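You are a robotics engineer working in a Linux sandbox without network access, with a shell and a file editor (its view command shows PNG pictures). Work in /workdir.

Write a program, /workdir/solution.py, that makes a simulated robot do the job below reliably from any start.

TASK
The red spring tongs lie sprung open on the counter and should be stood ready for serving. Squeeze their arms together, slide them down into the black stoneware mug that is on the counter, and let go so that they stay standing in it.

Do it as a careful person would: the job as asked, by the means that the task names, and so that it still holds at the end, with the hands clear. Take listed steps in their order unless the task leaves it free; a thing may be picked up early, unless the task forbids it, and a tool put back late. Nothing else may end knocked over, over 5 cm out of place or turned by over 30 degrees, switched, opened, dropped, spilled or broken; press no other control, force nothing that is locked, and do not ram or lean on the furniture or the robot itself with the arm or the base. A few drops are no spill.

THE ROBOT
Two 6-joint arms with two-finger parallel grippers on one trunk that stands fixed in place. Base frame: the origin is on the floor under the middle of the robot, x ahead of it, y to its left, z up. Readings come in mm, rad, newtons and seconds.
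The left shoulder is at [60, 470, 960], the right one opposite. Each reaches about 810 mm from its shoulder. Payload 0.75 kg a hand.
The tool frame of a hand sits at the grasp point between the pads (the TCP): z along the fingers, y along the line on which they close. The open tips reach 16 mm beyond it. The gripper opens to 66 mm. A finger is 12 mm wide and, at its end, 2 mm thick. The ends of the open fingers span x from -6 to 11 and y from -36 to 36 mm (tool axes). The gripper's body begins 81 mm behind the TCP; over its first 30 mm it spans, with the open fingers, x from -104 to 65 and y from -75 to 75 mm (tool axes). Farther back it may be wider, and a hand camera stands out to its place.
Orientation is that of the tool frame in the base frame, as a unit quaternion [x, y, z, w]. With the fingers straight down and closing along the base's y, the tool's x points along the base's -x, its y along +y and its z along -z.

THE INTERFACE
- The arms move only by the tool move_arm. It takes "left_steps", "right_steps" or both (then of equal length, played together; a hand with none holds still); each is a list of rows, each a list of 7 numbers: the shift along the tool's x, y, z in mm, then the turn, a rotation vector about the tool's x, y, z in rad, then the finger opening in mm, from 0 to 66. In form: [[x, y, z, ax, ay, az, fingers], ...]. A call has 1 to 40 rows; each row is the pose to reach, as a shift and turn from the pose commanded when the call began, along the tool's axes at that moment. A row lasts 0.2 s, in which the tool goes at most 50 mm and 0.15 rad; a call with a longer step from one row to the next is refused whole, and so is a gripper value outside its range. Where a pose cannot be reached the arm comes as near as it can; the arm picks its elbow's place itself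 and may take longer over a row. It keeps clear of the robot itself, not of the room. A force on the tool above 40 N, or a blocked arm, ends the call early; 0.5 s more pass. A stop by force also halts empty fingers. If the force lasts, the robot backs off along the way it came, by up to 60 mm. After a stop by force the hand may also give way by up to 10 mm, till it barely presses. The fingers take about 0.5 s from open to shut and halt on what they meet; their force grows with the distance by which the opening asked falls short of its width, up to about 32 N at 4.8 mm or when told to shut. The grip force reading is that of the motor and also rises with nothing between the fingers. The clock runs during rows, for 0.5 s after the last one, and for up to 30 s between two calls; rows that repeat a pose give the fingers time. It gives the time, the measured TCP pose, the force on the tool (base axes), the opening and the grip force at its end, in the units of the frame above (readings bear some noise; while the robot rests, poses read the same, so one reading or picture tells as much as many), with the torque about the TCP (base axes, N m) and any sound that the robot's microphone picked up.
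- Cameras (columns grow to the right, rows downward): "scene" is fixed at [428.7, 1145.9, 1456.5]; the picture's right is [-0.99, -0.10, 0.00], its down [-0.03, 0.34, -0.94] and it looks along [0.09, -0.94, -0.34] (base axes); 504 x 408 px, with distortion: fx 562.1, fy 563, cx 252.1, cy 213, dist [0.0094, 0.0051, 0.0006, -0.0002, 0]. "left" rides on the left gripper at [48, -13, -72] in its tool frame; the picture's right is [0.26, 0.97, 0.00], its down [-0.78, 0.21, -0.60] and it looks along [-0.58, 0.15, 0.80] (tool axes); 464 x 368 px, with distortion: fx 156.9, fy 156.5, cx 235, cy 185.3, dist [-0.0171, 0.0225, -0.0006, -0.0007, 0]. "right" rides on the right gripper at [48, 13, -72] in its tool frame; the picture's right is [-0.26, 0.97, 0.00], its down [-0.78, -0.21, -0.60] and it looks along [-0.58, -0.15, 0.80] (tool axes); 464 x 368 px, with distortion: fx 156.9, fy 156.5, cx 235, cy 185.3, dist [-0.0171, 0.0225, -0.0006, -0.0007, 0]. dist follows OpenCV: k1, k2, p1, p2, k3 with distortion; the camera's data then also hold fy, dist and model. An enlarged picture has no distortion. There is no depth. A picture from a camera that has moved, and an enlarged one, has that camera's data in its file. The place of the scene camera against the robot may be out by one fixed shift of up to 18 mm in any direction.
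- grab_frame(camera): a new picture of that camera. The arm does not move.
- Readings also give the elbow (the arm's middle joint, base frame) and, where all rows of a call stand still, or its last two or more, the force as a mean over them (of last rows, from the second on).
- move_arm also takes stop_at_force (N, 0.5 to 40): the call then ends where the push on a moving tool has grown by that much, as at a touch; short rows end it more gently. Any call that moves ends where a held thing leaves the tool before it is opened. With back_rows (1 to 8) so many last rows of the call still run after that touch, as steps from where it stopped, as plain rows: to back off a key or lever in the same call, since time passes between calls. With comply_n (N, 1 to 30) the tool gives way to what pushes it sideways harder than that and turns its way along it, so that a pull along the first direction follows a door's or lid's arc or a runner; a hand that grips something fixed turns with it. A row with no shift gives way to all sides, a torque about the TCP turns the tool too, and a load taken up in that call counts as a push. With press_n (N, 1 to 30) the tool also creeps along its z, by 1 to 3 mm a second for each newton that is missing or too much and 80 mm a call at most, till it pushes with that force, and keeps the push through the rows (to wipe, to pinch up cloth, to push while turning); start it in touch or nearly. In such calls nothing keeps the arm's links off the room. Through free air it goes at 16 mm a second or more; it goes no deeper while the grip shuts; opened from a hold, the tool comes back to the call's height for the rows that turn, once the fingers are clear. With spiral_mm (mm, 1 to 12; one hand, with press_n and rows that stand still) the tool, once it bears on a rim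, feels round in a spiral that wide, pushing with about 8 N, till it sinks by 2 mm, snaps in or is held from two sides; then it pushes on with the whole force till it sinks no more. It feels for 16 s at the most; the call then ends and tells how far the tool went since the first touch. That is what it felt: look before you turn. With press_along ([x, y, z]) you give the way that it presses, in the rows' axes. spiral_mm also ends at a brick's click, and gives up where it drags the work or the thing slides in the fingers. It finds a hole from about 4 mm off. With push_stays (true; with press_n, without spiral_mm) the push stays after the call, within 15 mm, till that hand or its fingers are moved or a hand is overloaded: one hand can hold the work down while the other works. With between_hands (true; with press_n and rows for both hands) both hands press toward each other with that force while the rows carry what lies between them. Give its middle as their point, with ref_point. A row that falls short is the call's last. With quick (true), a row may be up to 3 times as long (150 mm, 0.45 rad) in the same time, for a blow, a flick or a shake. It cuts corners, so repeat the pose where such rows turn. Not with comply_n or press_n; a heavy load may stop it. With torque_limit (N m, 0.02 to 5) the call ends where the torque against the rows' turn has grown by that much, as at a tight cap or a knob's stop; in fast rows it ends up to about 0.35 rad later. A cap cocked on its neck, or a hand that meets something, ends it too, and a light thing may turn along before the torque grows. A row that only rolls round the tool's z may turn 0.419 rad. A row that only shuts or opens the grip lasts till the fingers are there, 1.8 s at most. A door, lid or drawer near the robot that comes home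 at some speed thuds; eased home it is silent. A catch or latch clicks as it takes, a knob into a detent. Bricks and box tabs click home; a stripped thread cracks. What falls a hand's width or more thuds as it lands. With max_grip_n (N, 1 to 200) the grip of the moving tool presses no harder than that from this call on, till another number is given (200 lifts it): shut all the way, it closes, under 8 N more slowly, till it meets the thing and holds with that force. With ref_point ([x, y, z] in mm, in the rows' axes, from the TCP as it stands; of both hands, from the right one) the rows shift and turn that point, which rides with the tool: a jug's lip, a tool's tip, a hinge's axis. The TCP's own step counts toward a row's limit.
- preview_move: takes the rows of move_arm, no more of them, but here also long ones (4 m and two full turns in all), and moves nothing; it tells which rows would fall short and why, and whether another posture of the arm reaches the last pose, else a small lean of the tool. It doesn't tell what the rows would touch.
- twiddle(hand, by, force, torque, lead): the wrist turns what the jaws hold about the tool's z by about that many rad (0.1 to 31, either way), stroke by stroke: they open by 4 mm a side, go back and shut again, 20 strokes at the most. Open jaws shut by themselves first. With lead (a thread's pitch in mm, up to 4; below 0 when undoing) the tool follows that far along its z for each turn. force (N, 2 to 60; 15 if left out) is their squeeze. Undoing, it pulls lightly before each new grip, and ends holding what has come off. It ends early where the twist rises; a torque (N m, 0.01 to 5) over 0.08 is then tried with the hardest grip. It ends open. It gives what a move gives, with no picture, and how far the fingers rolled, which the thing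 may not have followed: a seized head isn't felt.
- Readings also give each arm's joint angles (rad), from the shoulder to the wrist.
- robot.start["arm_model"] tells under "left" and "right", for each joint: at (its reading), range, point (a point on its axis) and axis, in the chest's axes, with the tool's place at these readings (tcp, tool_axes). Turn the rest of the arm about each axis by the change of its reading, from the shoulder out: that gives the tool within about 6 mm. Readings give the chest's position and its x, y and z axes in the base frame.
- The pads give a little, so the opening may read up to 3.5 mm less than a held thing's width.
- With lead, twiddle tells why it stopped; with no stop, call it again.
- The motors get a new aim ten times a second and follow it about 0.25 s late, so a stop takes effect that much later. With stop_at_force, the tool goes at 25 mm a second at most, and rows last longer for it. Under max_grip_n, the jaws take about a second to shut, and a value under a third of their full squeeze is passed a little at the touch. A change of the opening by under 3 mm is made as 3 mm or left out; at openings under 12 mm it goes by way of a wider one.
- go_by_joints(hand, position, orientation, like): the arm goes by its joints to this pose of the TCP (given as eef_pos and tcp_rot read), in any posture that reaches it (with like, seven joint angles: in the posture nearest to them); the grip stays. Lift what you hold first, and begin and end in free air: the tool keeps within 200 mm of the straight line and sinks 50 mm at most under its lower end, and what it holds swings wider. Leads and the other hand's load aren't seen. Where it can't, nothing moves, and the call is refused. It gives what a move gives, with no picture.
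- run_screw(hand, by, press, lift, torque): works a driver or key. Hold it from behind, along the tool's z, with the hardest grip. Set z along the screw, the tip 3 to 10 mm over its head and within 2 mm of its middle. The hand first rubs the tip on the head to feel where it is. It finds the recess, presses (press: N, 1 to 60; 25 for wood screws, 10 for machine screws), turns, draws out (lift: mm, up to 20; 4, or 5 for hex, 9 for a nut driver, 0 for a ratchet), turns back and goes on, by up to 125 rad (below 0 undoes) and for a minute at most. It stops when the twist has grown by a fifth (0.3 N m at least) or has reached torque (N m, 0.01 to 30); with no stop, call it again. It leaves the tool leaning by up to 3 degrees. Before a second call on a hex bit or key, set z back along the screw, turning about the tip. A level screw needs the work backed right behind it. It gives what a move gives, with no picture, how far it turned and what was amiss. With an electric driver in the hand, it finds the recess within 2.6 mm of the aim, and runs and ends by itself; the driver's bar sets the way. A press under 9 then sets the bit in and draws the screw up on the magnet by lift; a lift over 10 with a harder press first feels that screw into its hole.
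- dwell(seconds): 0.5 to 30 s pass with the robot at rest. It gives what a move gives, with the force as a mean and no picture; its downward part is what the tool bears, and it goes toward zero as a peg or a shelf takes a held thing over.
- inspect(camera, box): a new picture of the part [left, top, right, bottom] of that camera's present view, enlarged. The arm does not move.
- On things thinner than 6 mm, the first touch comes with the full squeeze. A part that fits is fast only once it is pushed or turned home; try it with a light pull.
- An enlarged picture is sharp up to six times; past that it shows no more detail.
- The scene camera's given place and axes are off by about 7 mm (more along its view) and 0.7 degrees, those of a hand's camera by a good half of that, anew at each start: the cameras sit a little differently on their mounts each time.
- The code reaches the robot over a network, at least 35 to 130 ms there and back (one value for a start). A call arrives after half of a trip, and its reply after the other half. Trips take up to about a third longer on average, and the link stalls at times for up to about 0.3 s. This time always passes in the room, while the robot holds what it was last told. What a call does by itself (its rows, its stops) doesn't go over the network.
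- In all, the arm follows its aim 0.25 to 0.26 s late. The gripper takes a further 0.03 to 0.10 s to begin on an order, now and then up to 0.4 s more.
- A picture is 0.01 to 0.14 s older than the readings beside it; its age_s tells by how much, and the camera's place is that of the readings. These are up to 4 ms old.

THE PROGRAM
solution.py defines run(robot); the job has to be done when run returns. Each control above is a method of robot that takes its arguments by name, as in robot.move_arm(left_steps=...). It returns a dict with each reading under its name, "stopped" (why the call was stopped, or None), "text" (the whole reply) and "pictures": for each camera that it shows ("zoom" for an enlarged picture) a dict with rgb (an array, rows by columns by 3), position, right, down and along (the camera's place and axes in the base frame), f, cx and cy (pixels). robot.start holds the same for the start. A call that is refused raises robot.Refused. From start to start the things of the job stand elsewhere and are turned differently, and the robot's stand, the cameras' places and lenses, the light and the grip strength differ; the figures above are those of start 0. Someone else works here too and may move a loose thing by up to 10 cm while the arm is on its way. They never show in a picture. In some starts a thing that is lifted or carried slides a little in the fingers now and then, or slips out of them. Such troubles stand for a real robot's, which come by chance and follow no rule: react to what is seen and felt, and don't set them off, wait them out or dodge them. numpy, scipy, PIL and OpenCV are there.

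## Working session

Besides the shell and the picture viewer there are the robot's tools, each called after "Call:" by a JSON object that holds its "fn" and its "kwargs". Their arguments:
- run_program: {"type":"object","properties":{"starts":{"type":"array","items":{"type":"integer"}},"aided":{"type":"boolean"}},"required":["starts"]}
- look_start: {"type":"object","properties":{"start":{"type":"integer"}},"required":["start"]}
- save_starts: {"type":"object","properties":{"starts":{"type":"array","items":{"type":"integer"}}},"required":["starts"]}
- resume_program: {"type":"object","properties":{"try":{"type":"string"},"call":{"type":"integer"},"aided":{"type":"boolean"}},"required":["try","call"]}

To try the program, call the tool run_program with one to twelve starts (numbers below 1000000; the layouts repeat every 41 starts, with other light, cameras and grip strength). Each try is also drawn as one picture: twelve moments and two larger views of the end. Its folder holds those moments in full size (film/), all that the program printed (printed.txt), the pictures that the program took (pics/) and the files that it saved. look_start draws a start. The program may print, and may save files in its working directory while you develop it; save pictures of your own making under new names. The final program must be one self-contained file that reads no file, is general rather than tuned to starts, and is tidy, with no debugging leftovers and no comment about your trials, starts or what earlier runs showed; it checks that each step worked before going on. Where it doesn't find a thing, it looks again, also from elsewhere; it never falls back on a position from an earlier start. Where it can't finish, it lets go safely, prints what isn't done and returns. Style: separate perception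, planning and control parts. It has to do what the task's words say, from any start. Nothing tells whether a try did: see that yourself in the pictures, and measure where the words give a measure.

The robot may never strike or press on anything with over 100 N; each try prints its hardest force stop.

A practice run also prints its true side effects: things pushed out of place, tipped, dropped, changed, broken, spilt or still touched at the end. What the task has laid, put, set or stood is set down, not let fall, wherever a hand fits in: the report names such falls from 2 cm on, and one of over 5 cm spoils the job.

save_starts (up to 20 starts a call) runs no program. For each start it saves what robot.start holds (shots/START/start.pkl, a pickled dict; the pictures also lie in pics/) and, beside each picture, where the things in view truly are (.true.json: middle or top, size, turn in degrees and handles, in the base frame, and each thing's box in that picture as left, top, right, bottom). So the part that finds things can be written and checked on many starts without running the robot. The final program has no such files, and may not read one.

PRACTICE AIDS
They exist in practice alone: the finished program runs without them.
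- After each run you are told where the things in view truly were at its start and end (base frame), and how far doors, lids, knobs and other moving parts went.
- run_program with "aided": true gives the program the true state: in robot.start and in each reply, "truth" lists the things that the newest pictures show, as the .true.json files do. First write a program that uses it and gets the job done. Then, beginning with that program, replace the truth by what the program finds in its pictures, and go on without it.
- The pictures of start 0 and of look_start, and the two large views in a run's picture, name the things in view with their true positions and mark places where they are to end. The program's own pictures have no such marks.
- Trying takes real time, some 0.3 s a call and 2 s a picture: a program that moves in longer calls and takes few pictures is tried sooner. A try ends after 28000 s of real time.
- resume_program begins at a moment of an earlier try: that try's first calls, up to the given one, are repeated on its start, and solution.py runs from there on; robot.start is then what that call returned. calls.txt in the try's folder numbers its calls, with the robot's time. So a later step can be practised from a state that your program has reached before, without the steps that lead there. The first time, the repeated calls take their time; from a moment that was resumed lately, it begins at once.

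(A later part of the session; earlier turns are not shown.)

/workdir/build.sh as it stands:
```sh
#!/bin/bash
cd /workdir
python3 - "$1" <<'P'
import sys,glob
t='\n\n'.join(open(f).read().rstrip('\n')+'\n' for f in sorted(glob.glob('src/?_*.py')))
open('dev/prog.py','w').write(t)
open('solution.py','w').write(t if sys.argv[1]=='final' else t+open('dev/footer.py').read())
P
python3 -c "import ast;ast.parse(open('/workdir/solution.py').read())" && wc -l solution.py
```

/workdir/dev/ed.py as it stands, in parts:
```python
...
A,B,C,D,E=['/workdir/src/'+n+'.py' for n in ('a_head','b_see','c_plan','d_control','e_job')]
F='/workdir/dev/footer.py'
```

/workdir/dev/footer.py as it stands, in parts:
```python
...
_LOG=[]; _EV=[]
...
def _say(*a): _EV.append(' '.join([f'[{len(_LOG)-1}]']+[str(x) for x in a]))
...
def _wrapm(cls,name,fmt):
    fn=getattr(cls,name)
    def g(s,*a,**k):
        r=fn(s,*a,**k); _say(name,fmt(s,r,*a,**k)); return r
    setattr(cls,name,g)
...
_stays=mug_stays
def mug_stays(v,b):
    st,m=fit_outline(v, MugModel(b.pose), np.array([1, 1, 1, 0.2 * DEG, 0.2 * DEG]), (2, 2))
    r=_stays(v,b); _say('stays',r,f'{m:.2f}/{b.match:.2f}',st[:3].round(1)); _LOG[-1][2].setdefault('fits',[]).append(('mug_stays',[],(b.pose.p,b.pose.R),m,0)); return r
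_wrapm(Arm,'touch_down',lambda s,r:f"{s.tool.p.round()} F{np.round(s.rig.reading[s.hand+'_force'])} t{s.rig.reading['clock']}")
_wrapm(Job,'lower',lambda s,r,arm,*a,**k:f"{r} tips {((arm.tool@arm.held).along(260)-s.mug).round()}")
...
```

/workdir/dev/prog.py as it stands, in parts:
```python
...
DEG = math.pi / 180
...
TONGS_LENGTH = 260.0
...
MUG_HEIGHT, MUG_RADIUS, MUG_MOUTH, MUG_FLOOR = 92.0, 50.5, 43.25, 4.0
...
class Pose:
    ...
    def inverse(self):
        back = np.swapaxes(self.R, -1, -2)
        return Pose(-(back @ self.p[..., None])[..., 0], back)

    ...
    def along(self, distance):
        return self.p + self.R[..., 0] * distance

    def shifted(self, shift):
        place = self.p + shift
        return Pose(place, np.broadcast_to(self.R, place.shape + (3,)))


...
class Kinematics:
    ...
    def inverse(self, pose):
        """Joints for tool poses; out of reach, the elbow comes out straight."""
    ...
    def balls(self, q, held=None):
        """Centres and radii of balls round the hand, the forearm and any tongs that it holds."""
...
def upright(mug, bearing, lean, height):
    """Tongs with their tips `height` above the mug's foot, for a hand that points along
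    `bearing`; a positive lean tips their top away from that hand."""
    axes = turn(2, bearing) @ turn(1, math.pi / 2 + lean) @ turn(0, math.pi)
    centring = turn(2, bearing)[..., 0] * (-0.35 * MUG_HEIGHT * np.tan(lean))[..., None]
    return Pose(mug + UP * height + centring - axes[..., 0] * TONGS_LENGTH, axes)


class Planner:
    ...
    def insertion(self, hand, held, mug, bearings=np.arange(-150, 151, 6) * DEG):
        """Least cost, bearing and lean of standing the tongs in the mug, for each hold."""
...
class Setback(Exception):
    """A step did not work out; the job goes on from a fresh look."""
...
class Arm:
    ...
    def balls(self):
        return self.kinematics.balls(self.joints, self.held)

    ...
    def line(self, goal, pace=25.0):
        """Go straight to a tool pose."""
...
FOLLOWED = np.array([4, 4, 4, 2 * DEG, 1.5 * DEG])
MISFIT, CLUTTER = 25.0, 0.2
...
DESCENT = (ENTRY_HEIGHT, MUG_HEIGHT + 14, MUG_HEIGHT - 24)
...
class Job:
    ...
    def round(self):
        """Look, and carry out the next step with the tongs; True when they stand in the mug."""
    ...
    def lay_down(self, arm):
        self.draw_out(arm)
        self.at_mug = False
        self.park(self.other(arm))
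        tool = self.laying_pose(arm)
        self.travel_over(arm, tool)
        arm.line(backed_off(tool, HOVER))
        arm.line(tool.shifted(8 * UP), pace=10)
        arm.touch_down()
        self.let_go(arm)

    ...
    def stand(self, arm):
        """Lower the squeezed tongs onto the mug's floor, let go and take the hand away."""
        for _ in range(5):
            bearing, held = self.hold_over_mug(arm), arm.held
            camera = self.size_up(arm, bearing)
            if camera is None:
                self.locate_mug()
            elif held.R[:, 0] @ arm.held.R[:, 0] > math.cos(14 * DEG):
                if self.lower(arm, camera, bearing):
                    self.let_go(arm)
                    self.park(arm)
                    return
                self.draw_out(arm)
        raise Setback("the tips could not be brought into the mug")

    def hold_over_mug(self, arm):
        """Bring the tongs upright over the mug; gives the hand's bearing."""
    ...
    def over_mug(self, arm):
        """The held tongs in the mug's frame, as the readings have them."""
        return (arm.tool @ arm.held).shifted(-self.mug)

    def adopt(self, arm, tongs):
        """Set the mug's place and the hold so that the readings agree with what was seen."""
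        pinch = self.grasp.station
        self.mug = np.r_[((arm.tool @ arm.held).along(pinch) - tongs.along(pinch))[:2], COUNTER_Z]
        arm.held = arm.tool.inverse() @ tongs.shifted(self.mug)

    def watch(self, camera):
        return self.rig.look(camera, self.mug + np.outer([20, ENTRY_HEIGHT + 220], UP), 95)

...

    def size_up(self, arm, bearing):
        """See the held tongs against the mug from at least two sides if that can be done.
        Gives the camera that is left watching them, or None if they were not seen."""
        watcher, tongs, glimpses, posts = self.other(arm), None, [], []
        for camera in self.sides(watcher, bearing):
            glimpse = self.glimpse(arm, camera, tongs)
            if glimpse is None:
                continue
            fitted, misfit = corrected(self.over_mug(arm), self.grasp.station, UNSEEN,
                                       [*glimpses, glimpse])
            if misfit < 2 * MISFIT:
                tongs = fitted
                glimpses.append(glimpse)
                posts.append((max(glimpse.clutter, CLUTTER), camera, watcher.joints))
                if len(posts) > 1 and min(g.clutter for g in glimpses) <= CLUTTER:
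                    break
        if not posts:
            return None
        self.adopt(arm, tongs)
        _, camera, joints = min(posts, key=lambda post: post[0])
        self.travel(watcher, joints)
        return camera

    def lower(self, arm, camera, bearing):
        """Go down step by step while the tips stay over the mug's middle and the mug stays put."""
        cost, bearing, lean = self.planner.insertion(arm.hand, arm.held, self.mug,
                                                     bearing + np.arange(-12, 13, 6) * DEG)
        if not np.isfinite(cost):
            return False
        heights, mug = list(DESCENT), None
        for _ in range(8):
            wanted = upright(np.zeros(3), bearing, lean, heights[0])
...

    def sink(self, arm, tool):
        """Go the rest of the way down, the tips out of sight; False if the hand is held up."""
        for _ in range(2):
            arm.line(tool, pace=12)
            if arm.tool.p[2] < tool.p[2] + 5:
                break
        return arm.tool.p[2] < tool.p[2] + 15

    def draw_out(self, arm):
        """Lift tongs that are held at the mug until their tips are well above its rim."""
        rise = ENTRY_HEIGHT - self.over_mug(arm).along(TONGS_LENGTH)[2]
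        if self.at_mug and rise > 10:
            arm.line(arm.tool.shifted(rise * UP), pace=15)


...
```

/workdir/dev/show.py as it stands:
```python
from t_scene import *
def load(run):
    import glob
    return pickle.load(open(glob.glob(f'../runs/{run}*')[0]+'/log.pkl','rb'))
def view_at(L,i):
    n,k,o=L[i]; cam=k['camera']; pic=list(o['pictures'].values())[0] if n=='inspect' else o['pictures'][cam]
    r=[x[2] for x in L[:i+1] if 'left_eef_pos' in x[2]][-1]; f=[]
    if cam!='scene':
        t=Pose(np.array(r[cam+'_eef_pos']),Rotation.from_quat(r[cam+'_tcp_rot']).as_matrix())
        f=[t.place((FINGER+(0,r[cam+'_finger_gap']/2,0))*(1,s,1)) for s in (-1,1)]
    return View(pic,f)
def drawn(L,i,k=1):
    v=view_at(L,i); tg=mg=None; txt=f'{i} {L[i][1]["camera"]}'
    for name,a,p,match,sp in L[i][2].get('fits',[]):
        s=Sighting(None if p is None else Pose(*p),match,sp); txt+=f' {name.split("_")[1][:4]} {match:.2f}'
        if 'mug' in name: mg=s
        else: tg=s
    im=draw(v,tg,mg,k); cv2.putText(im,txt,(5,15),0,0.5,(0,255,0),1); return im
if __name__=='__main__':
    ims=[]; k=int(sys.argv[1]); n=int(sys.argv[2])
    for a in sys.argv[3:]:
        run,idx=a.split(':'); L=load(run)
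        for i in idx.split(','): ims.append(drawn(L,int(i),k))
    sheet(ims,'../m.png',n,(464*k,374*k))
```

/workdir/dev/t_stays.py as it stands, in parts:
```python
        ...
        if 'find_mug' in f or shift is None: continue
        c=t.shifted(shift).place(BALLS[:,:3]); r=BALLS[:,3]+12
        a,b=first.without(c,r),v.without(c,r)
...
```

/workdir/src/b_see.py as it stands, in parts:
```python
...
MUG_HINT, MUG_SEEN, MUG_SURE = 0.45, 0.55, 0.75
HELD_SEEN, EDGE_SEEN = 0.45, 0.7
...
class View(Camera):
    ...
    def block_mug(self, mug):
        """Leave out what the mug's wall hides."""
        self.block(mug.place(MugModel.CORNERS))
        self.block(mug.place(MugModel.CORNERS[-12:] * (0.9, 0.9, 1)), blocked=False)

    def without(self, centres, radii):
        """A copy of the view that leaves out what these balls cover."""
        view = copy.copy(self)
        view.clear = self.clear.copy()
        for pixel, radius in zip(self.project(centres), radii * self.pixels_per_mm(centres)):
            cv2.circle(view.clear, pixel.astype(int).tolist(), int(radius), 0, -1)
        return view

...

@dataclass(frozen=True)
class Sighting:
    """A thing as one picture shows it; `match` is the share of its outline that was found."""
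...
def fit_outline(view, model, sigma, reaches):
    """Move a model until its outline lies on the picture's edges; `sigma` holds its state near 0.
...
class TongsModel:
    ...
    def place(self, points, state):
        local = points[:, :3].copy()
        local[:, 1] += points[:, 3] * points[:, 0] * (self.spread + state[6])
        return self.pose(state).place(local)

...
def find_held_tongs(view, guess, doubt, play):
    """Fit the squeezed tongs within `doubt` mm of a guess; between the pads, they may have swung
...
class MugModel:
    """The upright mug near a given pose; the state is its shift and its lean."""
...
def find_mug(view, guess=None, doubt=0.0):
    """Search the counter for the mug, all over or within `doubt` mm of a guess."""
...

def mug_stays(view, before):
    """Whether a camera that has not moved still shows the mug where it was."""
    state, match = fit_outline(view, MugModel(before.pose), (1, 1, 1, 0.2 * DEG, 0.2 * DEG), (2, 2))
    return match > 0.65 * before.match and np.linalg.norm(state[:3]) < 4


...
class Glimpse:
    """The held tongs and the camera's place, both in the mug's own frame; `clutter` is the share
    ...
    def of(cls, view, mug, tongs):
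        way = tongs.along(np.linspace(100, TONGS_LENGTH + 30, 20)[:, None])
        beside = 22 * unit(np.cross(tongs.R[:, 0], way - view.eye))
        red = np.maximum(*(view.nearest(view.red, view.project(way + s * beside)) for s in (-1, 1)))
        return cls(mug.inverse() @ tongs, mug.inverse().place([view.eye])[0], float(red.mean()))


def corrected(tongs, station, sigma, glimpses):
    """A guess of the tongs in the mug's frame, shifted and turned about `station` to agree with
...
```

```bash
cd /workdir; python3 - <<'P'
import sys
sys.path.insert(0,'/workdir/dev'); from ed import *
s=open(B).read()
a=s.index('def mug_stays'); b=s.index('@dataclass(frozen=True)\nclass Glimpse')
s=s[:a]+'''def mug_stays(mug, before, now):
    """Whether a camera that has not moved still shows the mug's outline where it was."""
    sigma = (1, 1, 1, 0.2 * DEG, 0.2 * DEG)
    earlier, later = (fit_outline(view, MugModel(mug), sigma, (2, 2))[1] for view in (before, now))
    return later >= 0.7 * earlier


'''+s[b:]
open(B,'w').write(s)
s=open(E).read()
a=s.index('    def lower(self'); b=s.index('    def sink(self')
s=s[:a]+'''    def undisturbed(self, arm, mug, *views):
        """Whether the mug has kept its place between two views, as far as the arm lets it show."""
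        centres, radii = arm.kinematics.balls(arm.joints)
        hidden = mug.place(centres - self.mug), radii + 20
        return mug_stays(mug, *(view.without(*hidden) for view in views))

    def lower(self, arm, camera, bearing):
        """Go down step by step while the tips stay over the mug's middle and the mug stays put."""
        cost, bearing, lean = self.planner.insertion(arm.hand, arm.held, self.mug,
                                                     bearing + np.arange(-12, 13, 6) * DEG)
        first = self.watch(camera)
        sighted = find_mug(first, self.mug, 100)
        if not np.isfinite(cost) or sighted.match < MUG_SEEN:
            return False
        heights, mug = list(DESCENT), sighted.pose
        for _ in range(8):
            wanted = upright(np.zeros(3), bearing, lean, heights[0])
            arm.line(wanted.shifted(self.mug) @ arm.held.inverse(), pace=12)
            view = self.watch(camera)
            if not self.undisturbed(arm, mug, first, view):
                return False
            if heights[0] < MUG_HEIGHT:
                view.block_mug(mug)
            seen = find_held_tongs(view, mug @ self.over_mug(arm), 18, 6 * DEG)
            if seen.match < HELD_SEEN:
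                return False
            tongs, misfit = corrected(self.over_mug(arm), self.grasp.station, FOLLOWED,
                                      [Glimpse.of(view, mug, seen.pose)])
            if misfit > MISFIT:
                return False
            self.adopt(arm, tongs)
            miss = tongs.along(TONGS_LENGTH) - wanted.along(TONGS_LENGTH)
            if np.linalg.norm(miss[:2]) < 10 and miss[2] < 14:
                heights.pop(0)
            if not heights:
                bottom = upright(self.mug, bearing, lean, MUG_FLOOR - 4)
                return (self.sink(arm, bottom @ arm.held.inverse())
                        and self.undisturbed(arm, mug, first, self.watch(camera)))
        return False

'''+s[b:]
open(E,'w').write(s)
sub(E,'''        for _ in range(5):
            bearing, held = self.hold_over_mug(arm), arm.held
            camera = self.size_up(arm, bearing)''','''        descents = 0
        for _ in range(5):
            bearing, held = self.hold_over_mug(arm), arm.held
            camera = self.size_up(arm, bearing, descents)''')
sub(E,'''                self.draw_out(arm)
        raise Setback("the tips''','''                self.draw_out(arm)
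                descents += 1
        raise Setback("the tips''')
sub(E,'''    def size_up(self, arm, bearing):
        """See the held tongs against the mug from at least two sides if that can be done.
        Gives the camera that is left watching them, or None if they were not seen."""''','''    def size_up(self, arm, bearing, descents):
        """See the held tongs against the mug from at least two sides if that can be done.
        Gives the camera that is left watching them, from a new side after each of the failed
        `descents`, or None if they were not seen."""''')
sub(E,'''min(posts, key=lambda post: post[0])''','''sorted(posts, key=lambda post: post[0])[descents % len(posts)]''')
s=open(F).read()
a=s.index('def mug_stays(v,b)'); b=s.index("_wrapm(Arm,'touch_down'")
s=s[:a]+'''def mug_stays(mug,a,b):
    m=[fit_outline(v, MugModel(mug), np.array([1, 1, 1, 0.2 * DEG, 0.2 * DEG]), (2, 2))[1] for v in (a,b)]
    r=_stays(mug,a,b); _say('stays',r,f'{m[1]:.2f}/{m[0]:.2f}'); _LOG[-1][2].setdefault('fits',[]).append(('mug_stays',[],(mug.p,mug.R),m[1],0)); return r
'''+s[b:]
open(F,'w').write(s)
P
./build.sh dev; cd dev; sed -i 's/^BALLS=.*/BALLS=HAND_BALLS/; s/r=BALLS\[:,3\]+12/r=BALLS[:,3]+20/' t_stays.py; python3 t_stays.py | tail
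```

```text
1867 solution.py
030_start126 89 left [0.76 0.33 0.   0.   0.06 0.04 0.  ]
030_start126 104 left [0.81 0.27 0.   0.   0.   0.   0.  ]
030_start126 146 left [0.77 0.29 0.23 0.27 0.06 0.   0.12]
030_start91 54 left [0.82 0.55 0.29 0.29 0.25 0.24 0.1 ]
104
old ratio pct [0.26 0.32 0.59 0.89 0.93]
new ratio pct [0.83 0.84 0.88 0.92 0.95] ma [0.   0.   0.27 0.74 0.81]
neg [0.26 0.31 0.39 0.54 0.86]
neg [0.18 0.25 0.36 0.46 0.83]
neg [0.14 0.19 0.3  0.55 0.6 ]
```

```bash
cd /workdir; python3 - <<'P'
import sys
sys.path.insert(0,'/workdir/dev'); from ed import *
sub(B,'''    """Whether a camera that has not moved still shows the mug's outline where it was."""''','''    """Whether a camera that has not moved still shows the mug's outline where it was, if enough
    of it is in view to tell."""''')
sub(B,'''    return later >= 0.7 * earlier''','''    return later > 0.7 * earlier or earlier < 0.3''')
P
./build.sh dev; awk 'length>100' src/*.py | head
```

```text
1868 solution.py
```

Call:
{"fn": "run_program", "kwargs": {"starts": [126,167,134,135,137,138,139,140,141,142,143,144], "aided": true}}

```text
start 126: the program ran to its end; ended at 92 s after 47 calls; force stops 0; side effects: none; picture: runs/031_start126/film.png
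truly, at the start (base frame, mm): tongs middle [505.0, -68.0, 935.0], turned 16.0 degrees; stoneware mug middle [482.0, -277.0, 966.0], turned -142.0 degrees
truly, at the end (base frame, mm): tongs middle [494.0, -259.0, 1064.0], turned -110.0 degrees; left front burner knob middle [430.0, -775.0, 935.0], turned to 0.0 degrees (shut 0.0, open 240.0); right front burner knob middle [430.0, -885.0, 935.0], turned to 0.0 degrees (shut 0.0, open 240.0); left back burner knob middle [540.0, -775.0, 935.0], turned to 0.0 degrees (shut 0.0, open 240.0)
truly, parts that move: top cutlery drawer slides from 0 (shut) to 420 (open) mm: 0 at the start, 0 to 0 on the way, 0 at the end; left back burner knob turns from 0 (shut) to 240 (open) degrees: 0 at the start, 0 to 0 on the way, 0 at the end; right front burner knob turns from 0 (shut) to 240 (open) degrees: 0 at the start, 0 to 0 on the way, 0 at the end; left front burner knob turns from 0 (shut) to 240 (open) degrees: 0 at the start, 0 to 0 on the way, 0 at the end
The right hand is to stand the tongs in the mug.
Done: the tongs stand in the mug.

start 167: the program ran to its end; ended at 163 s after 83 calls; force stops 0; side effects: none; picture: runs/031_start167/film.png
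truly, at the start (base frame, mm): tongs middle [505.0, -67.0, 935.0], turned 16.0 degrees; fat mug top [495.0, -266.0, 924.0], turned -142.0 degrees; stoneware mug middle [482.0, -276.0, 966.0], turned -142.0 degrees; coffee drawer middle [536.0, 553.0, 747.0], slid to 0.0 (shut 0.0, open 420.0); pod drawer middle [744.0, 643.0, 1194.0], slid to 0.0 (shut 0.0, open 85.0); wine glass middle [765.0, 490.0, 1373.0], turned -180.0 degrees
truly, at the end (base frame, mm): tongs middle [493.0, -278.0, 1060.0], turned 96.0 degrees; fat mug top [495.0, -266.0, 924.0], turned -142.0 degrees; stoneware mug middle [482.0, -276.0, 966.0], turned -142.0 degrees
truly, parts that move: coffee drawer slides from 0 (shut) to 420 (open) mm: 0 at the start, 0 to 0 on the way, 0 at the end; pod drawer slides from 0 (shut) to 85 (open) mm: 0 at the start, 0 to 0 on the way, 0 at the end; top cutlery drawer slides from 0 (shut) to 420 (open) mm: 0 at the start, 0 to 0 on the way, 0 at the end
The right hand is to stand the tongs in the mug.
Starting over: the tongs moved away from under the hand.
The right hand is to stand the tongs in the mug.
Starting over: this hand does not reach the mug.
The right hand is to stand the tongs in the mug.
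Done: the tongs stand in the mug.

start 134: the program ran to its end; ended at 164 s after 77 calls; force stops 0; side effects: none; picture: runs/031_start134/film.png
truly, at the start (base frame, mm): tongs middle [583.0, 185.0, 935.0], turned -163.0 degrees; stoneware mug middle [516.0, -191.0, 966.0], turned -171.0 degrees; coffee drawer middle [536.0, 602.0, 747.0], slid to 0.0 (shut 0.0, open 420.0); pod drawer middle [744.0, 693.0, 1194.0], slid to 0.0 (shut 0.0, open 85.0)
truly, at the end (base frame, mm): tongs middle [531.0, -182.0, 1064.0], turned -89.0 degrees; left front burner knob middle [430.0, -725.0, 935.0], turned to 0.0 degrees (shut 0.0, open 240.0); left back burner knob middle [540.0, -725.0, 935.0], turned to 0.0 degrees (shut 0.0, open 240.0); right front burner knob middle [430.0, -835.0, 935.0], turned to 0.0 degrees (shut 0.0, open 240.0); right back burner knob middle [540.0, -835.0, 935.0], turned to 0.0 degrees (shut 0.0, open 240.0)
truly, parts that move: coffee drawer slides from 0 (shut) to 420 (open) mm: 0 at the start, 0 to 0 on the way, 0 at the end; pod drawer slides from 0 (shut) to 85 (open) mm: 0 at the start, 0 to 0 on the way, 0 at the end; left front burner knob turns from 0 (shut) to 240 (open) degrees: 0 at the start, 0 to 0 on the way, 0 at the end; top cutlery drawer slides from 0 (shut) to 420 (open) mm: 0 at the start, 0 to 0 on the way, 0 at the end; left back burner knob turns from 0 (shut) to 240 (open) degrees: 0 at the start, 0 to 0 on the way, 0 at the end; right front burner knob turns from 0 (shut) to 240 (open) degrees: 0 at the start, 0 to 0 on the way, 0 at the end; right back burner knob turns from 0 (shut) to 240 (open) degrees: 0 at the start, 0 to 0 on the way, 0 at the end
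The left hand is to lay them down for the other hand.
The right hand is to stand the tongs in the mug.
Starting over: the tongs moved away from under the hand.
The right hand is to stand the tongs in the mug.
Done: the tongs stand in the mug.

start 135: the program ran to its end; ended at 157 s after 89 calls; force stops 0; side effects: none; picture: runs/031_start135/film.png
truly, at the start (base frame, mm): tongs middle [671.0, 200.0, 935.0], turned -29.0 degrees; fat mug top [705.0, -159.0, 924.0], turned 136.0 degrees; stoneware mug middle [693.0, -148.0, 966.0], turned 136.0 degrees
truly, at the end (base frame, mm): tongs middle [679.0, -190.0, 1058.0], turned 35.0 degrees; fat mug top [705.0, -159.0, 924.0], turned 136.0 degrees; left front burner knob middle [480.0, -725.0, 935.0], turned to 0.0 degrees (shut 0.0, open 240.0)
truly, parts that move: left front burner knob turns from 0 (shut) to 240 (open) degrees: 0 at the start, 0 to 0 on the way, 0 at the end; top cutlery drawer slides from 0 (shut) to 420 (open) mm: 0 at the start, 0 to 0 on the way, 0 at the end; coffee drawer slides from 0 (shut) to 420 (open) mm: 0 at the start, 0 to 0 on the way, 0 at the end
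The left hand is to lay them down for the other hand.
The right hand is to stand the tongs in the mug.
Done: the tongs stand in the mug.

start 137: the program ran to its end; ended at 73 s after 41 calls; force stops 0; side effects: none; picture: runs/031_start137/film.png
truly, at the start (base frame, mm): tongs middle [486.0, 300.0, 935.0], turned 28.0 degrees; stoneware mug middle [458.0, -133.0, 966.0], turned -134.0 degrees
truly, at the end (base frame, mm): tongs middle [438.0, -87.0, 1056.0], turned -61.0 degrees; fat mug top [470.0, -121.0, 924.0], turned -134.0 degrees; left front burner knob middle [480.0, -675.0, 935.0], turned to 0.0 degrees (shut 0.0, open 240.0); left back burner knob middle [590.0, -675.0, 935.0], turned to 0.0 degrees (shut 0.0, open 240.0); right front burner knob middle [480.0, -785.0, 935.0], turned to 0.0 degrees (shut 0.0, open 240.0); stoneware mug middle [458.0, -133.0, 966.0], turned -134.0 degrees
truly, parts that move: left front burner knob turns from 0 (shut) to 240 (open) degrees: 0 at the start, 0 to 0 on the way, 0 at the end; left back burner knob turns from 0 (shut) to 240 (open) degrees: 0 at the start, 0 to 0 on the way, 0 at the end; right front burner knob turns from 0 (shut) to 240 (open) degrees: 0 at the start, 0 to 0 on the way, 0 at the end; top cutlery drawer slides from 0 (shut) to 420 (open) mm: 0 at the start, 0 to 0 on the way, 0 at the end; coffee drawer slides from 0 (shut) to 420 (open) mm: 0 at the start, 0 to 0 on the way, 0 at the end
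The left hand is to stand the tongs in the mug.
Done: the tongs stand in the mug.

start 138: the program ran to its end; ended at 145 s after 72 calls; force stops 0; side effects: none; picture: runs/031_start138/film.png
truly, at the start (base frame, mm): tongs middle [485.0, 85.0, 935.0], turned -120.0 degrees; fat mug top [598.0, -184.0, 924.0], turned -119.0 degrees; stoneware mug middle [590.0, -199.0, 966.0], turned -119.0 degrees
truly, at the end (base frame, mm): tongs middle [599.0, -193.0, 1059.0], turned 99.0 degrees; fat mug top [598.0, -184.0, 924.0], turned -119.0 degrees
truly, parts that move: top cutlery drawer slides from 0 (shut) to 420 (open) mm: 0 at the start, 0 to 0 on the way, 0 at the end; coffee drawer slides from 0 (shut) to 420 (open) mm: 0 at the start, 0 to 0 on the way, 0 at the end
The left hand is to lay them down for the other hand.
The right hand is to stand the tongs in the mug.
Done: the tongs stand in the mug.

start 139: the program ran to its end; ended at 139 s after 66 calls; force stops 0; side effects: none; picture: runs/031_start139/film.png
truly, at the start (base frame, mm): tongs middle [605.0, 212.0, 935.0], turned -103.0 degrees; stoneware mug middle [516.0, -177.0, 966.0], turned -8.0 degrees; coffee drawer middle [536.0, 603.0, 747.0], slid to 0.0 (shut 0.0, open 420.0)
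truly, at the end (base frame, mm): tongs middle [496.0, -189.0, 1059.0], turned 73.0 degrees; fat mug top [499.0, -175.0, 924.0], turned -8.0 degrees; left front burner knob middle [430.0, -725.0, 935.0], turned to 0.0 degrees (shut 0.0, open 240.0); stoneware mug middle [516.0, -177.0, 966.0], turned -8.0 degrees; left back burner knob middle [540.0, -725.0, 935.0], turned to 0.0 degrees (shut 0.0, open 240.0)
truly, parts that move: coffee drawer slides from 0 (shut) to 420 (open) mm: 0 at the start, 0 to 0 on the way, 0 at the end; left front burner knob turns from 0 (shut) to 240 (open) degrees: 0 at the start, 0 to 0 on the way, 0 at the end; top cutlery drawer slides from 0 (shut) to 420 (open) mm: 0 at the start, 0 to 0 on the way, 0 at the end; left back burner knob turns from 0 (shut) to 240 (open) degrees: 0 at the start, 0 to 0 on the way, 0 at the end
The left hand is to lay them down for the other hand.
The right hand is to stand the tongs in the mug.
Done: the tongs stand in the mug.

start 140: the program ran to its end; ended at 80 s after 45 calls; force stops 0; side effects: none; picture: runs/031_start140/film.png
truly, at the start (base frame, mm): tongs middle [554.0, 275.0, 935.0], turned 110.0 degrees; fat mug top [570.0, -41.0, 924.0], turned -5.0 degrees; stoneware mug middle [587.0, -43.0, 966.0], turned -5.0 degrees
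truly, at the end (base frame, mm): tongs middle [522.0, -31.0, 1052.0], turned -23.0 degrees; fat mug top [570.0, -41.0, 924.0], turned -5.0 degrees; left front burner knob middle [430.0, -725.0, 935.0], turned to 0.0 degrees (shut 0.0, open 240.0); left back burner knob middle [540.0, -725.0, 935.0], turned to 0.0 degrees (shut 0.0, open 240.0)
truly, parts that move: left front burner knob turns from 0 (shut) to 240 (open) degrees: 0 at the start, 0 to 0 on the way, 0 at the end; left back burner knob turns from 0 (shut) to 240 (open) degrees: 0 at the start, 0 to 0 on the way, 0 at the end; top cutlery drawer slides from 0 (shut) to 420 (open) mm: 0 at the start, 0 to 0 on the way, 0 at the end; coffee drawer slides from 0 (shut) to 420 (open) mm: 0 at the start, 0 to 0 on the way, 0 at the end
The left hand is to stand the tongs in the mug.
Done: the tongs stand in the mug.

start 141: the program ran to its end; ended at 144 s after 75 calls; force stops 0; side effects: none; picture: runs/031_start141/film.png
truly, at the start (base frame, mm): tongs middle [420.0, 128.0, 935.0], turned 71.0 degrees; stoneware mug middle [526.0, -206.0, 966.0], turned -127.0 degrees; tent card middle [654.0, 215.0, 968.0], turned -118.0 degrees
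truly, at the end (base frame, mm): tongs middle [532.0, -204.0, 1059.0], turned 70.0 degrees; fat mug top [536.0, -192.0, 924.0], turned -126.0 degrees; stoneware mug middle [526.0, -206.0, 966.0], turned -126.0 degrees
truly, parts that move: top cutlery drawer slides from 0 (shut) to 420 (open) mm: 0 at the start, 0 to 0 on the way, 0 at the end
The right hand is to stand the tongs in the mug.
Starting over: the tongs moved away from under the hand.
The left hand is to lay them down for the other hand.
The right hand is to stand the tongs in the mug.
Done: the tongs stand in the mug.

start 142: the program ran to its end; ended at 93 s after 50 calls; force stops 0; side effects: none; picture: runs/031_start142/film.png
truly, at the start (base frame, mm): tongs middle [393.0, 296.0, 935.0], turned 63.0 degrees; stoneware mug middle [555.0, -49.0, 966.0], turned 47.0 degrees; tent card middle [724.0, 315.0, 968.0], turned -118.0 degrees
truly, at the end (base frame, mm): tongs middle [514.0, -21.0, 1052.0], turned -63.0 degrees; fat mug top [543.0, -61.0, 924.0], turned 47.0 degrees; left front burner knob middle [430.0, -725.0, 935.0], turned to 0.0 degrees (shut 0.0, open 240.0); left back burner knob middle [540.0, -725.0, 935.0], turned to 0.0 degrees (shut 0.0, open 240.0)
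truly, parts that move: left front burner knob turns from 0 (shut) to 240 (open) degrees: 0 at the start, 0 to 0 on the way, 0 at the end; top cutlery drawer slides from 0 (shut) to 420 (open) mm: 0 at the start, 0 to 0 on the way, 0 at the end; coffee drawer slides from 0 (shut) to 420 (open) mm: 0 at the start, 0 to 0 on the way, 0 at the end; left back burner knob turns from 0 (shut) to 240 (open) degrees: 0 at the start, 0 to 0 on the way, 0 at the end
The left hand is to stand the tongs in the mug.
Starting over: the tongs moved away from under the hand.
The left hand is to stand the tongs in the mug.
Done: the tongs stand in the mug.

start 143: the program ran to its end; ended at 72 s after 40 calls; force stops 0; side effects: none; picture: runs/031_start143/film.png
truly, at the start (base frame, mm): tongs middle [492.0, 139.0, 935.0], turned -172.0 degrees; stoneware mug middle [497.0, -142.0, 966.0], turned -49.0 degrees
truly, at the end (base frame, mm): tongs middle [439.0, -114.0, 1060.0], turned -33.0 degrees; fat mug top [486.0, -129.0, 924.0], turned -49.0 degrees; left front burner knob middle [480.0, -725.0, 935.0], turned to 0.0 degrees (shut 0.0, open 240.0); stoneware mug middle [497.0, -142.0, 966.0], turned -49.0 degrees
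truly, parts that move: top cutlery drawer slides from 0 (shut) to 420 (open) mm: 0 at the start, 0 to 0 on the way, 0 at the end; left front burner knob turns from 0 (shut) to 240 (open) degrees: 0 at the start, 0 to 0 on the way, 0 at the end
The left hand is to stand the tongs in the mug.
Done: the tongs stand in the mug.

start 144: the program ran to its end; ended at 78 s after 44 calls; force stops 0; side effects: none; picture: runs/031_start144/film.png
truly, at the start (base frame, mm): tongs middle [491.0, 159.0, 935.0], turned 152.0 degrees; stoneware mug middle [460.0, -108.0, 966.0], turned -135.0 degrees; pod drawer middle [744.0, 643.0, 1194.0], slid to 0.0 (shut 0.0, open 85.0)
truly, at the end (base frame, mm): tongs middle [425.0, -85.0, 1054.0], turned -24.0 degrees; left front burner knob middle [430.0, -775.0, 935.0], turned to 0.0 degrees (shut 0.0, open 240.0); right front burner knob middle [430.0, -885.0, 935.0], turned to 0.0 degrees (shut 0.0, open 240.0); left back burner knob middle [540.0, -775.0, 935.0], turned to 0.0 degrees (shut 0.0, open 240.0)
truly, parts that move: pod drawer slides from 0 (shut) to 85 (open) mm: 0 at the start, 0 to 0 on the way, 0 at the end; coffee drawer slides from 0 (shut) to 420 (open) mm: 0 at the start, 0 to 0 on the way, 0 at the end; top cutlery drawer slides from 0 (shut) to 420 (open) mm: 0 at the start, 0 to 0 on the way, 0 at the end; left front burner knob turns from 0 (shut) to 240 (open) degrees: 0 at the start, 0 to 0 on the way, 0 at the end; right front burner knob turns from 0 (shut) to 240 (open) degrees: 0 at the start, 0 to 0 on the way, 0 at the end; left back burner knob turns from 0 (shut) to 240 (open) degrees: 0 at the start, 0 to 0 on the way, 0 at the end
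The left hand is to stand the tongs in the mug.
Done: the tongs stand in the mug.
```

```bash
cd /workdir; cut -c1-200 runs/031_start167/events.txt | sed -n 18,90p; grep -h "stays\|lower" runs/031_*/events.txt | awk '{print $2,$3,$4}' | sort | uniq -c | sort -k4 | head -30
```

```text
[16] plan right s145 p10 r-14 f0 STAND None
[17] follow right [ 451. -160. 1062.] err [ 2.2 -1.6 -7.8] q [ 0.8  0.4  1.  -0.3  1.6  0.1] F21 gap 66.0 t19.6
[18] find_lying_tongs right grab 0.85 [ 480. -151.  945.] dir [0.8  0.6  0.03] sp 0.110 err [-6.  9. 10.] 0.2s
[18] plan right s133 p10 r-14 f0 STAND None
[18] approach neighbours 0 gap inf
[19] follow right [ 492. -122. 1005.] err [-1.8  2.1 -0. ] q [ 0.8  0.6  0.9 -0.3  1.5  0.1] F25 gap 66.0 t22.1
[20] track_lying_tongs right grab 0.90 [ 480. -152.  935.] dir [ 0.8   0.6  -0.01] sp 0.109 err [-6.  8.  0.] 0.0s
[21] follow right [ 502. -126.  970.] err [ 0.1  0.7 -2.8] q [ 0.8  0.7  0.9 -0.3  1.4  0.1] F8 gap 66.0 t23.8
[22] track_lying_tongs right grab 0.85 [ 482. -153.  935.] dir [ 0.81  0.59 -0.01] sp 0.113 err [-4.  7.  0.] 0.0s
[23] follow right [ 514. -130.  955.] err [ 3.2 -0.4  3.6] q [ 0.7  0.7  0.9 -0.3  1.4  0.1] F5 gap 66.0 t25.2
[24] track_lying_tongs right grab 0.88 [ 483. -153.  935.] dir [ 0.8   0.59 -0.  ] sp 0.112 err [-3.  7.  0.] 0.0s
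[25] grip right gap 52.0 0.0
[26] touch_down [ 515. -130.  945.] F[-2. -0.  8.] t29.6
[27] grip right gap 10.5 33.1
[28] follow right [ 478. -153. 1037.] err [-1.6  5.5 -7.6] q [ 0.7  0.5  0.9 -0.3  1.6  0.1] F10 gap 10.5 t33.3
[29] follow right [ 482. -261. 1192.] err [-1.7 -4.7  6.3] q [ 0.9  0.4  1.1 -1.3  1.7 -1.6] F6 gap 10.5 t41.5
[30] follow left [ 405.   88. 1227.] err [ 3.8  1.3 -1.2] q [-0.6  0.2  1.1 -0.8  1.3  0.8] F21 gap 66.0 t47.0
[31] find_mug left insp 0.88 [ 510. -263.  930.] lean [-1. -0.] err [15.  3. 10.] 0.2s
[31] find_held_tongs left insp 0.59 [ 490. -259. 1244.] dir [-0.02  0.06 -1.  ] sp -0.015 err [-6. -3.  6.] 0.3s
[31] corrected tips [ -2.  -1. 142.] -> [-18.  11. 147.] spin [-0.  1.  0.] misfit 0.7 from [[-20.0, 16.0, 148.0]] true foot 147.0 tilt 86
[32] follow left [ 123.   -7. 1255.] err [ 1.6 -5.9 -6.1] q [-1.7  0.1  1.1  0.8  1.4 -1. ] F23 gap 66.0 t51.5
[33] find_mug left insp 0.76 [ 485. -297.  963.] lean [-1.  2.] err [-10. -31.  43.] 0.2s
[33] find_held_tongs left insp 0.38 [ 463. -274. 1275.] dir [ 0.01 -0.03 -1.  ] sp -0.014 err [-33. -19.  38.] 0.2s
[34] follow left [ 254.  133. 1270.] err [-0.8  9.2  9. ] q [-1.  -0.4  1.5 -0.2  1.   0.2] F16 gap 66.0 t55.1
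[35] find_mug left insp 0.90 [ 506. -270.  955.] lean [-2.  1.] err [11. -4. 35.] 0.2s
[35] find_held_tongs left insp 0.51 [ 494. -273. 1283.] dir [-0.09  0.25 -0.96] sp -0.013 err [ -3. -18.  46.] 0.2s
[35] corrected tips [ -2.  -2. 141.] -> [-23.  35. 162.] spin [-0. -8. -4.] misfit 17.9 from [[-20.0, 16.0, 148.0], [-22.0, 35.0, 169.0]] true foot 146.0 tilt 86
[36] follow left [ 404.   86. 1221.] err [-1.  -2.5 -6.4] q [-0.6  0.2  1.1 -0.8  1.3  0.8] F23 gap 66.0 t58.7
[37] find_mug left insp 0.89 [ 510. -263.  930.] lean [-1. -0.] err [15.  3. 10.] 0.1s
[37] lower False tips [-23.  35. 161.]
[38] follow left [ 299.  471. 1184.] err [-1.4  1.   4.3] q [-0.  -0.5  1.7  0.   1.6  0. ] F15 gap 66.0 t64.6
[39] follow right [ 397.  -81. 1066.] err [1.7 0.5 3.4] q [ 0.8  0.5  0.9  0.1  1.6 -0.5] F6 gap 10.5 t71.8
[40] follow right [410. -66. 987.] err [ 1.1  0.  -0.8] q [ 0.8  0.5  1.1  0.1  1.4 -0.5] F6 gap 10.5 t73.6
[41] follow right [409. -60. 953.] err [-1.7 -1.4  1.2] q [ 0.8  0.6  1.1  0.1  1.3 -0.5] F5 gap 10.5 t75.3
[42] touch_down [409. -59. 942.] F[2. 2. 8.] t78.3
[43] grip right gap 65.8 0.0
[44] follow right [406. -68. 980.] err [-1.1 -0.6 -5.2] q [ 0.8  0.5  1.1  0.1  1.4 -0.5] F7 gap 66.0 t85.0
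[45] follow right [ 393.  -84. 1044.] err [-0.  -1.2 -0.6] q [ 0.8  0.4  1.   0.1  1.6 -0.5] F8 gap 66.0 t86.6
[46] follow right [ 346. -393. 1186.] err [-3.9 -0.2  6.3] q [ 0.3 -0.4  1.6  0.   1.6 -0. ] F16 gap 66.0 t90.9
[47] find_mug scene grab 0.78 [ 469. -267.  934.] lean [0. 1.] err [-26.  -1.  14.] 0.4s
[48] find_lying_tongs scene grab 0.85 [396. -97. 940.] dir [0.25 0.97 0.  ] sp 0.110 err [-6.  5.  5.] 0.5s
[48] plan right s120 p10 r0 f0 STAND None
[49] follow right [ 405.  -78. 1058.] err [ 4.8  2.7 -5.3] q [ 0.8  0.5  0.8  0.1  1.6 -0.5] F26 gap 66.0 t96.9
[50] find_lying_tongs right grab 0.94 [398. -98. 949.] dir [0.26 0.96 0.03] sp 0.109 err [-4.  4. 14.] 0.1s
[50] plan right s120 p10 r0 f0 STAND None
[50] approach neighbours 0 gap inf
[51] follow right [401. -84. 996.] err [-1.1 -1.2 -6.5] q [ 0.8  0.4  1.2  0.1  1.4 -0.5] F22 gap 66.0 t99.7
[52] track_lying_tongs right grab 0.90 [399. -97. 935.] dir [0.27 0.96 0.01] sp 0.112 err [-3.  5. -0.] 0.0s
[53] follow right [403. -77. 972.] err [ 0.1 -0.4  6.8] q [ 0.8  0.5  1.2  0.   1.3 -0.5] F7 gap 66.0 t101.5
[54] track_lying_tongs right grab 0.80 [399. -99. 935.] dir [0.27 0.96 0.  ] sp 0.114 err [-3.  3. -0.] 0.1s
[55] follow right [405. -74. 943.] err [-0.4  0.6 -0.4] q [ 0.9  0.5  1.3  0.   1.2 -0.4] F7 gap 65.8 t103.0
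[56] track_lying_tongs right grab 0.76 [399. -95. 935.] dir [ 0.28  0.96 -0.01] sp 0.117 err [-3.  7.  0.] 0.1s
[57] grip right gap 47.9 0.1
[58] touch_down [404. -73. 942.] F[ 8.  6. 18.] t107.5
[59] grip right gap 11.1 32.8
[60] follow right [ 406.  -74. 1038.] err [ 4.  -2.3 -6.5] q [ 0.8  0.5  1.   0.   1.5 -0.4] F24 gap 11.1 t110.8
[61] follow right [ 494. -268. 1196.] err [-1.  -0.1 -2.7] q [ 0.9  0.4  1.2 -1.4  1.7 -1.6] F2 gap 10.9 t118.5
[62] follow left [ 389.   58. 1223.] err [ 6.5 -1.3 -5.8] q [-0.7  0.1  1.1 -0.7  1.1  0.7] F22 gap 66.0 t124.0
[63] find_mug left insp 0.92 [ 509. -266.  934.] lean [-2.  0.] err [14.  0. 14.] 0.2s
[63] find_held_tongs left insp 0.57 [ 495. -259. 1236.] dir [ 0.08 -0.13 -0.99] sp -0.016 err [-11.   1.   8.] 0.3s
[63] corrected tips [ -2.   1. 133.] -> [  3. -12. 138.] spin [0. 6. 1.] misfit 0.3 from [[4.0, -15.0, 137.0]] true foot 138.0 tilt 91
[64] follow left [ 210.  -73. 1231.] err [-0.5 -2.   2.6] q [-1.5  0.3  0.8  0.6  1.2 -0.8] F30 gap 66.0 t128.0
[65] find_mug left insp 0.75 [ 489. -290.  958.] lean [-2.  2.] err [ -6. -24.  38.] 0.2s
[65] find_held_tongs left insp 0.31 [ 481. -279. 1261.] dir [ 0.02 -0.07 -1.  ] sp -0.014 err [-25. -19.  34.] 0.2s
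[66] follow left [ 286.   10. 1228.] err [-0.1  2.3 -0.6] q [-1.1 -0.   1.3  0.1  0.9 -0.2] F22 gap 66.0 t131.0
[67] find_mug left insp 0.83 [ 496. -280.  955.] lean [-2.  2.] err [  1. -14.  35.] 0.2s
[67] find_held_tongs left insp 0.00  0.0s
[68] find_mug scene insp 0.52 [ 581. -218.  893.] lean [-1. -2.] err [ 86.  48. -27.] 0.1s
[69] follow left [ 390.   58. 1224.] err [ 1.6 -0.3  1.4] q [-0.7  0.2  1.1 -0.6  1.1  0.7] F4 gap 66.0 t134.0
[70] find_mug left insp 0.90 [ 509. -266.  934.] lean [-2.  0.] err [14. -0. 14.] 0.1s
[71] follow right [ 495. -265. 1196.] err [-0.9  1.8  1.7] q [ 0.8  0.4  1.1 -1.3  1.7 -1.6] F20 gap 10.9 t135.7
[72] stays True 0.85/0.90
[72] find_held_tongs left insp 0.59 [ 499. -264. 1237.] dir [ 0.03 -0.02 -1.  ] sp -0.015 err [-9. -4.  9.] 0.2s
      1 stays True 0.25/0.25
      1 stays True 0.46/0.50
      2 stays True 0.67/0.68
      1 stays True 0.70/0.80
      1 stays True 0.73/0.68
      1 stays True 0.73/0.71
      1 stays True 0.74/0.76
      1 stays True 0.74/0.78
      1 stays True 0.74/0.80
      1 stays True 0.76/0.76
      1 stays True 0.76/0.87
      1 stays True 0.76/0.90
      1 stays True 0.77/0.78
      1 stays True 0.77/0.79
      1 stays True 0.78/0.76
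      2 stays True 0.78/0.80
      1 stays True 0.78/0.81
      1 stays True 0.78/0.88
      1 stays True 0.78/0.90
      2 stays True 0.79/0.81
      1 stays True 0.79/0.88
      1 stays True 0.80/0.78
      1 stays True 0.80/0.81
      1 stays True 0.80/0.90
      1 stays True 0.81/0.87
      2 stays True 0.82/0.80
      1 stays True 0.82/0.84
      1 stays True 0.82/0.88
      1 stays True 0.83/0.83
      1 stays True 0.83/0.88
```

```bash
cd /workdir/dev; python3 show.py 1 3 031_start167:31,33,35,63,65,67 && cut -c1-200 ../runs/031_start167/events.txt | sed -n 90,120p
```

```text
[72] find_held_tongs left insp 0.59 [ 499. -264. 1237.] dir [ 0.03 -0.02 -1.  ] sp -0.015 err [-9. -4.  9.] 0.2s
[72] corrected tips [ -0.   2. 139.] -> [ -2.   2. 138.] spin [ 0. -0.  0.] misfit 0.1 from [[-0.0, -1.0, 136.0]] true foot 138.0 tilt 86
[73] follow right [ 496. -265. 1163.] err [-0.1  1.4 -0.4] q [ 0.8  0.4  1.2 -1.3  1.7 -1.5] F4 gap 10.9 t137.8
[74] stays True 0.76/0.87
[74] find_held_tongs left insp 0.55 [ 503. -264. 1206.] dir [ 0.04  0.   -1.  ] sp -0.014 err [-7. -4. 10.] 0.2s
[74] corrected tips [  1.   3. 106.] -> [  2.   3. 105.] spin [ 0.  0. -0.] misfit 0.1 from [[3.0, 2.0, 105.0]] true foot 106.0 tilt 87
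[75] follow right [ 494. -268. 1126.] err [-1.1 -0.8  0.5] q [ 0.8  0.4  1.3 -1.3  1.6 -1.4] F6 gap 10.9 t139.8
[76] stays True 0.81/0.87
[76] find_held_tongs left insp 0.54 [ 499. -256. 1170.] dir [ 0.04 -0.06 -1.  ] sp -0.013 err [-9.  6. 10.] 0.2s
[76] corrected tips [-2. -1. 68.] -> [-0. -1. 69.] spin [-0.  0. -0.] misfit 0.4 from [[-0.0, 1.0, 70.0]] true foot 70.0 tilt 87
[77] follow right [ 495. -269. 1060.] err [ 0.7 -1.5  2.2] q [ 0.8  0.4  1.5 -1.3  1.6 -1.2] F7 gap 10.9 t142.2
[78] stays True 0.25/0.25
[78] lower True tips [ 1. -2.  2.]
[79] grip right gap 66.0 0.0
[80] follow right [ 409. -170. 1105.] err [ 2.2  2.7 -0.7] q [ 1.1  0.5  1.2 -1.2  1.9 -1.3] F20 gap 66.0 t148.4
[81] follow right [ 345. -395. 1189.] err [-5.2 -2.1  8.7] q [ 0.3 -0.4  1.6 -0.   1.6  0. ] F13 gap 66.0 t157.0
[82] find_mug scene insp 0.65 [ 460. -271.  937.] lean [0. 0.] err [-35.  -5.  17.] 0.1s
[82] find_standing_tongs scene insp 0.77 [ 488. -270. 1100.] dir [-0.15  0.   -0.99] sp 0.095 err [-16.   0.   8.] 0.2s
[83] follow left [ 296.  468. 1184.] err [-4.1 -1.4  3.5] q [-0.  -0.6  1.7 -0.   1.6  0. ] F15 gap 66.0 t162.7
```

View /workdir/m.png

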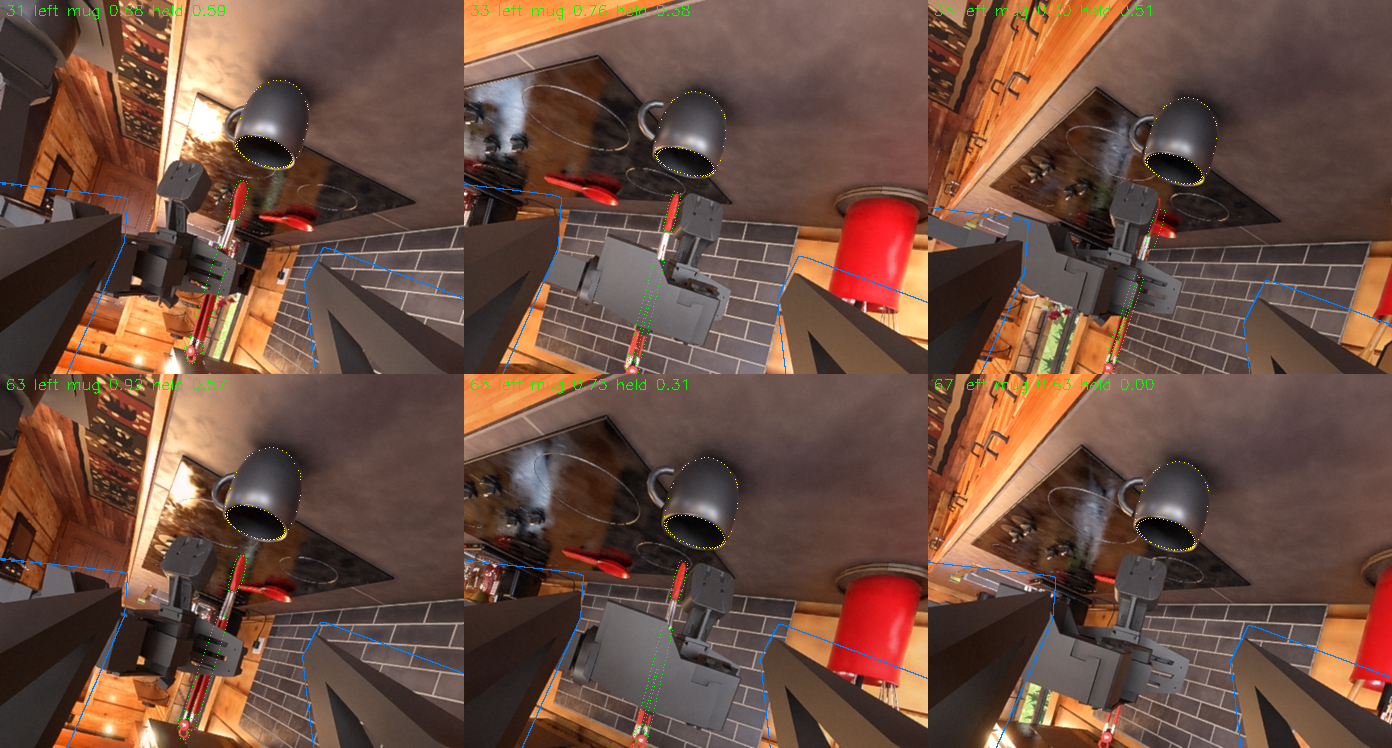

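```bash
cd /workdir; python3 - <<'P'
import glob,re
rows=[]
for f in sorted(glob.glob('runs/0[23]*/events.txt')):
    if f<'runs/020': continue
    prev=0
    for l in open(f):
        m=re.search(r'corrected tips \[(.*?)\] -> \[(.*?)\] spin \[(.*?)\] misfit ([\d.]+) from (\[\[.*\]\])',l)
        if m:
            n=len(eval(m[5])); mis=float(m[4])
            if n>1 and '030_start126' not in f: rows.append((mis-prev,mis,f[5:-11],l.strip()[:190]))
            prev=mis
rows.sort(reverse=True); print(len(rows))
for r in rows[:14]: print(round(r[0],1),r[2],r[3])
import numpy as np; print(np.percentile([r[0] for r in rows],[50,75,90,95]))
P
```

```text
42
17.2 031_start167 [35] corrected tips [ -2.  -2. 141.] -> [-23.  35. 162.] spin [-0. -8. -4.] misfit 17.9 from [[-20.0, 16.0, 148.0], [-22.0, 35.0, 169.0]] true foot 146.0 tilt 86
15.2 027_start58 [26] corrected tips [  6.  -3. 139.] -> [-47. -75. 131.] spin [0. 4. 2.] misfit 23.3 from [[-40.0, -74.0, 130.0], [-48.0, -73.0, 130.0]] true foot 134.0 tilt 99
10.8 031_start137 [25] corrected tips [  3.  -5. 134.] -> [  4. -19. 132.] spin [0. 5. 2.] misfit 11.1 from [[16.0, -19.0, 128.0], [8.0, -12.0, 126.0]] true foot 135.0 tilt 98
6.4 030_start124 [34] corrected tips [  3.   3. 135.] -> [  3.   6. 145.] spin [-0. -4. -2.] misfit 9.8 from [[-39.0, -3.0, 173.0], [20.0, 27.0, 135.0]] true foot 144.0 tilt 85
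6.1 029_start84 [54] corrected tips [  3.  -3. 143.] -> [-19. -14. 136.] spin [0. 1. 4.] misfit 7.9 from [[0.0, -10.0, 125.0], [-19.0, -9.0, 133.0]] true foot 138.0 tilt 99
6.1 020_start54 [57] corrected tips [ -3.  -3. 141.] -> [ -5.  -2. 121.] spin [-0. -2. -2.] misfit 7.7 from [[-6.0, -11.0, 118.0], [-4.0, -2.0, 119.0]] true foot 124.0 tilt 90
5.1 027_start60 [36] corrected tips [ 11.  -2. 133.] -> [122.  12. 127.] spin [0. 1. 5.] misfit 22.3 from [[119.0, 10.0, 125.0], [139.0, 18.0, 124.0]] true foot 127.0 tilt 106
5.1 029_start99 [84] corrected tips [  4.   5. 141.] -> [ 17.  27. 137.] spin [-0.  7. -1.] misfit 5.8 from [[12.0, 30.0, 137.0], [40.0, 26.0, 133.0]] true foot 136.0 tilt 101
4.6 029_start52 [68] corrected tips [ -5.   2. 142.] -> [-27. -22. 141.] spin [-0.  1. -1.] misfit 7.8 from [[-27.0, -25.0, 143.0], [-17.0, -29.0, 136.0]] true foot 148.0 tilt 94
4.4 029_start99 [52] corrected tips [  4.  -3. 139.] -> [ 85. -59. 188.] spin [ 0. 48.  4.] misfit 12.2 from [[86.0, -59.0, 184.0], [92.0, -47.0, 188.0]] true foot 177.0 tilt 143
4.0 030_start130 [53] corrected tips [ -4.   2. 141.] -> [-20. -15. 136.] spin [-0. -4. -1.] misfit 6.3 from [[-22.0, -6.0, 138.0], [-22.0, -13.0, 139.0]] true foot 139.0 tilt 88
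2.9 030_start91 [44] corrected tips [ -1.   0. 138.] -> [-14. -13. 132.] spin [ 0. -5.  1.] misfit 3.6 from [[-13.0, -15.0, 133.0], [-16.0, -18.0, 130.0]] true foot 131.0 tilt 86
2.4 031_start142 [35] corrected tips [  4.   0. 131.] -> [-17. -26. 135.] spin [ 0. 10.  7.] misfit 3.7 from [[-12.0, -27.0, 132.0], [-18.0, -26.0, 137.0]] true foot 135.0 tilt 104
2.3 030_start123 [49] corrected tips [  5.  -3. 141.] -> [-15.  31. 127.] spin [-0.  1. -0.] misfit 4.8 from [[-15.0, 30.0, 128.0], [-1.0, 28.0, 120.0]] true foot 127.0 tilt 99
[ 1.7    3.725  6.1   10.58 ]
```

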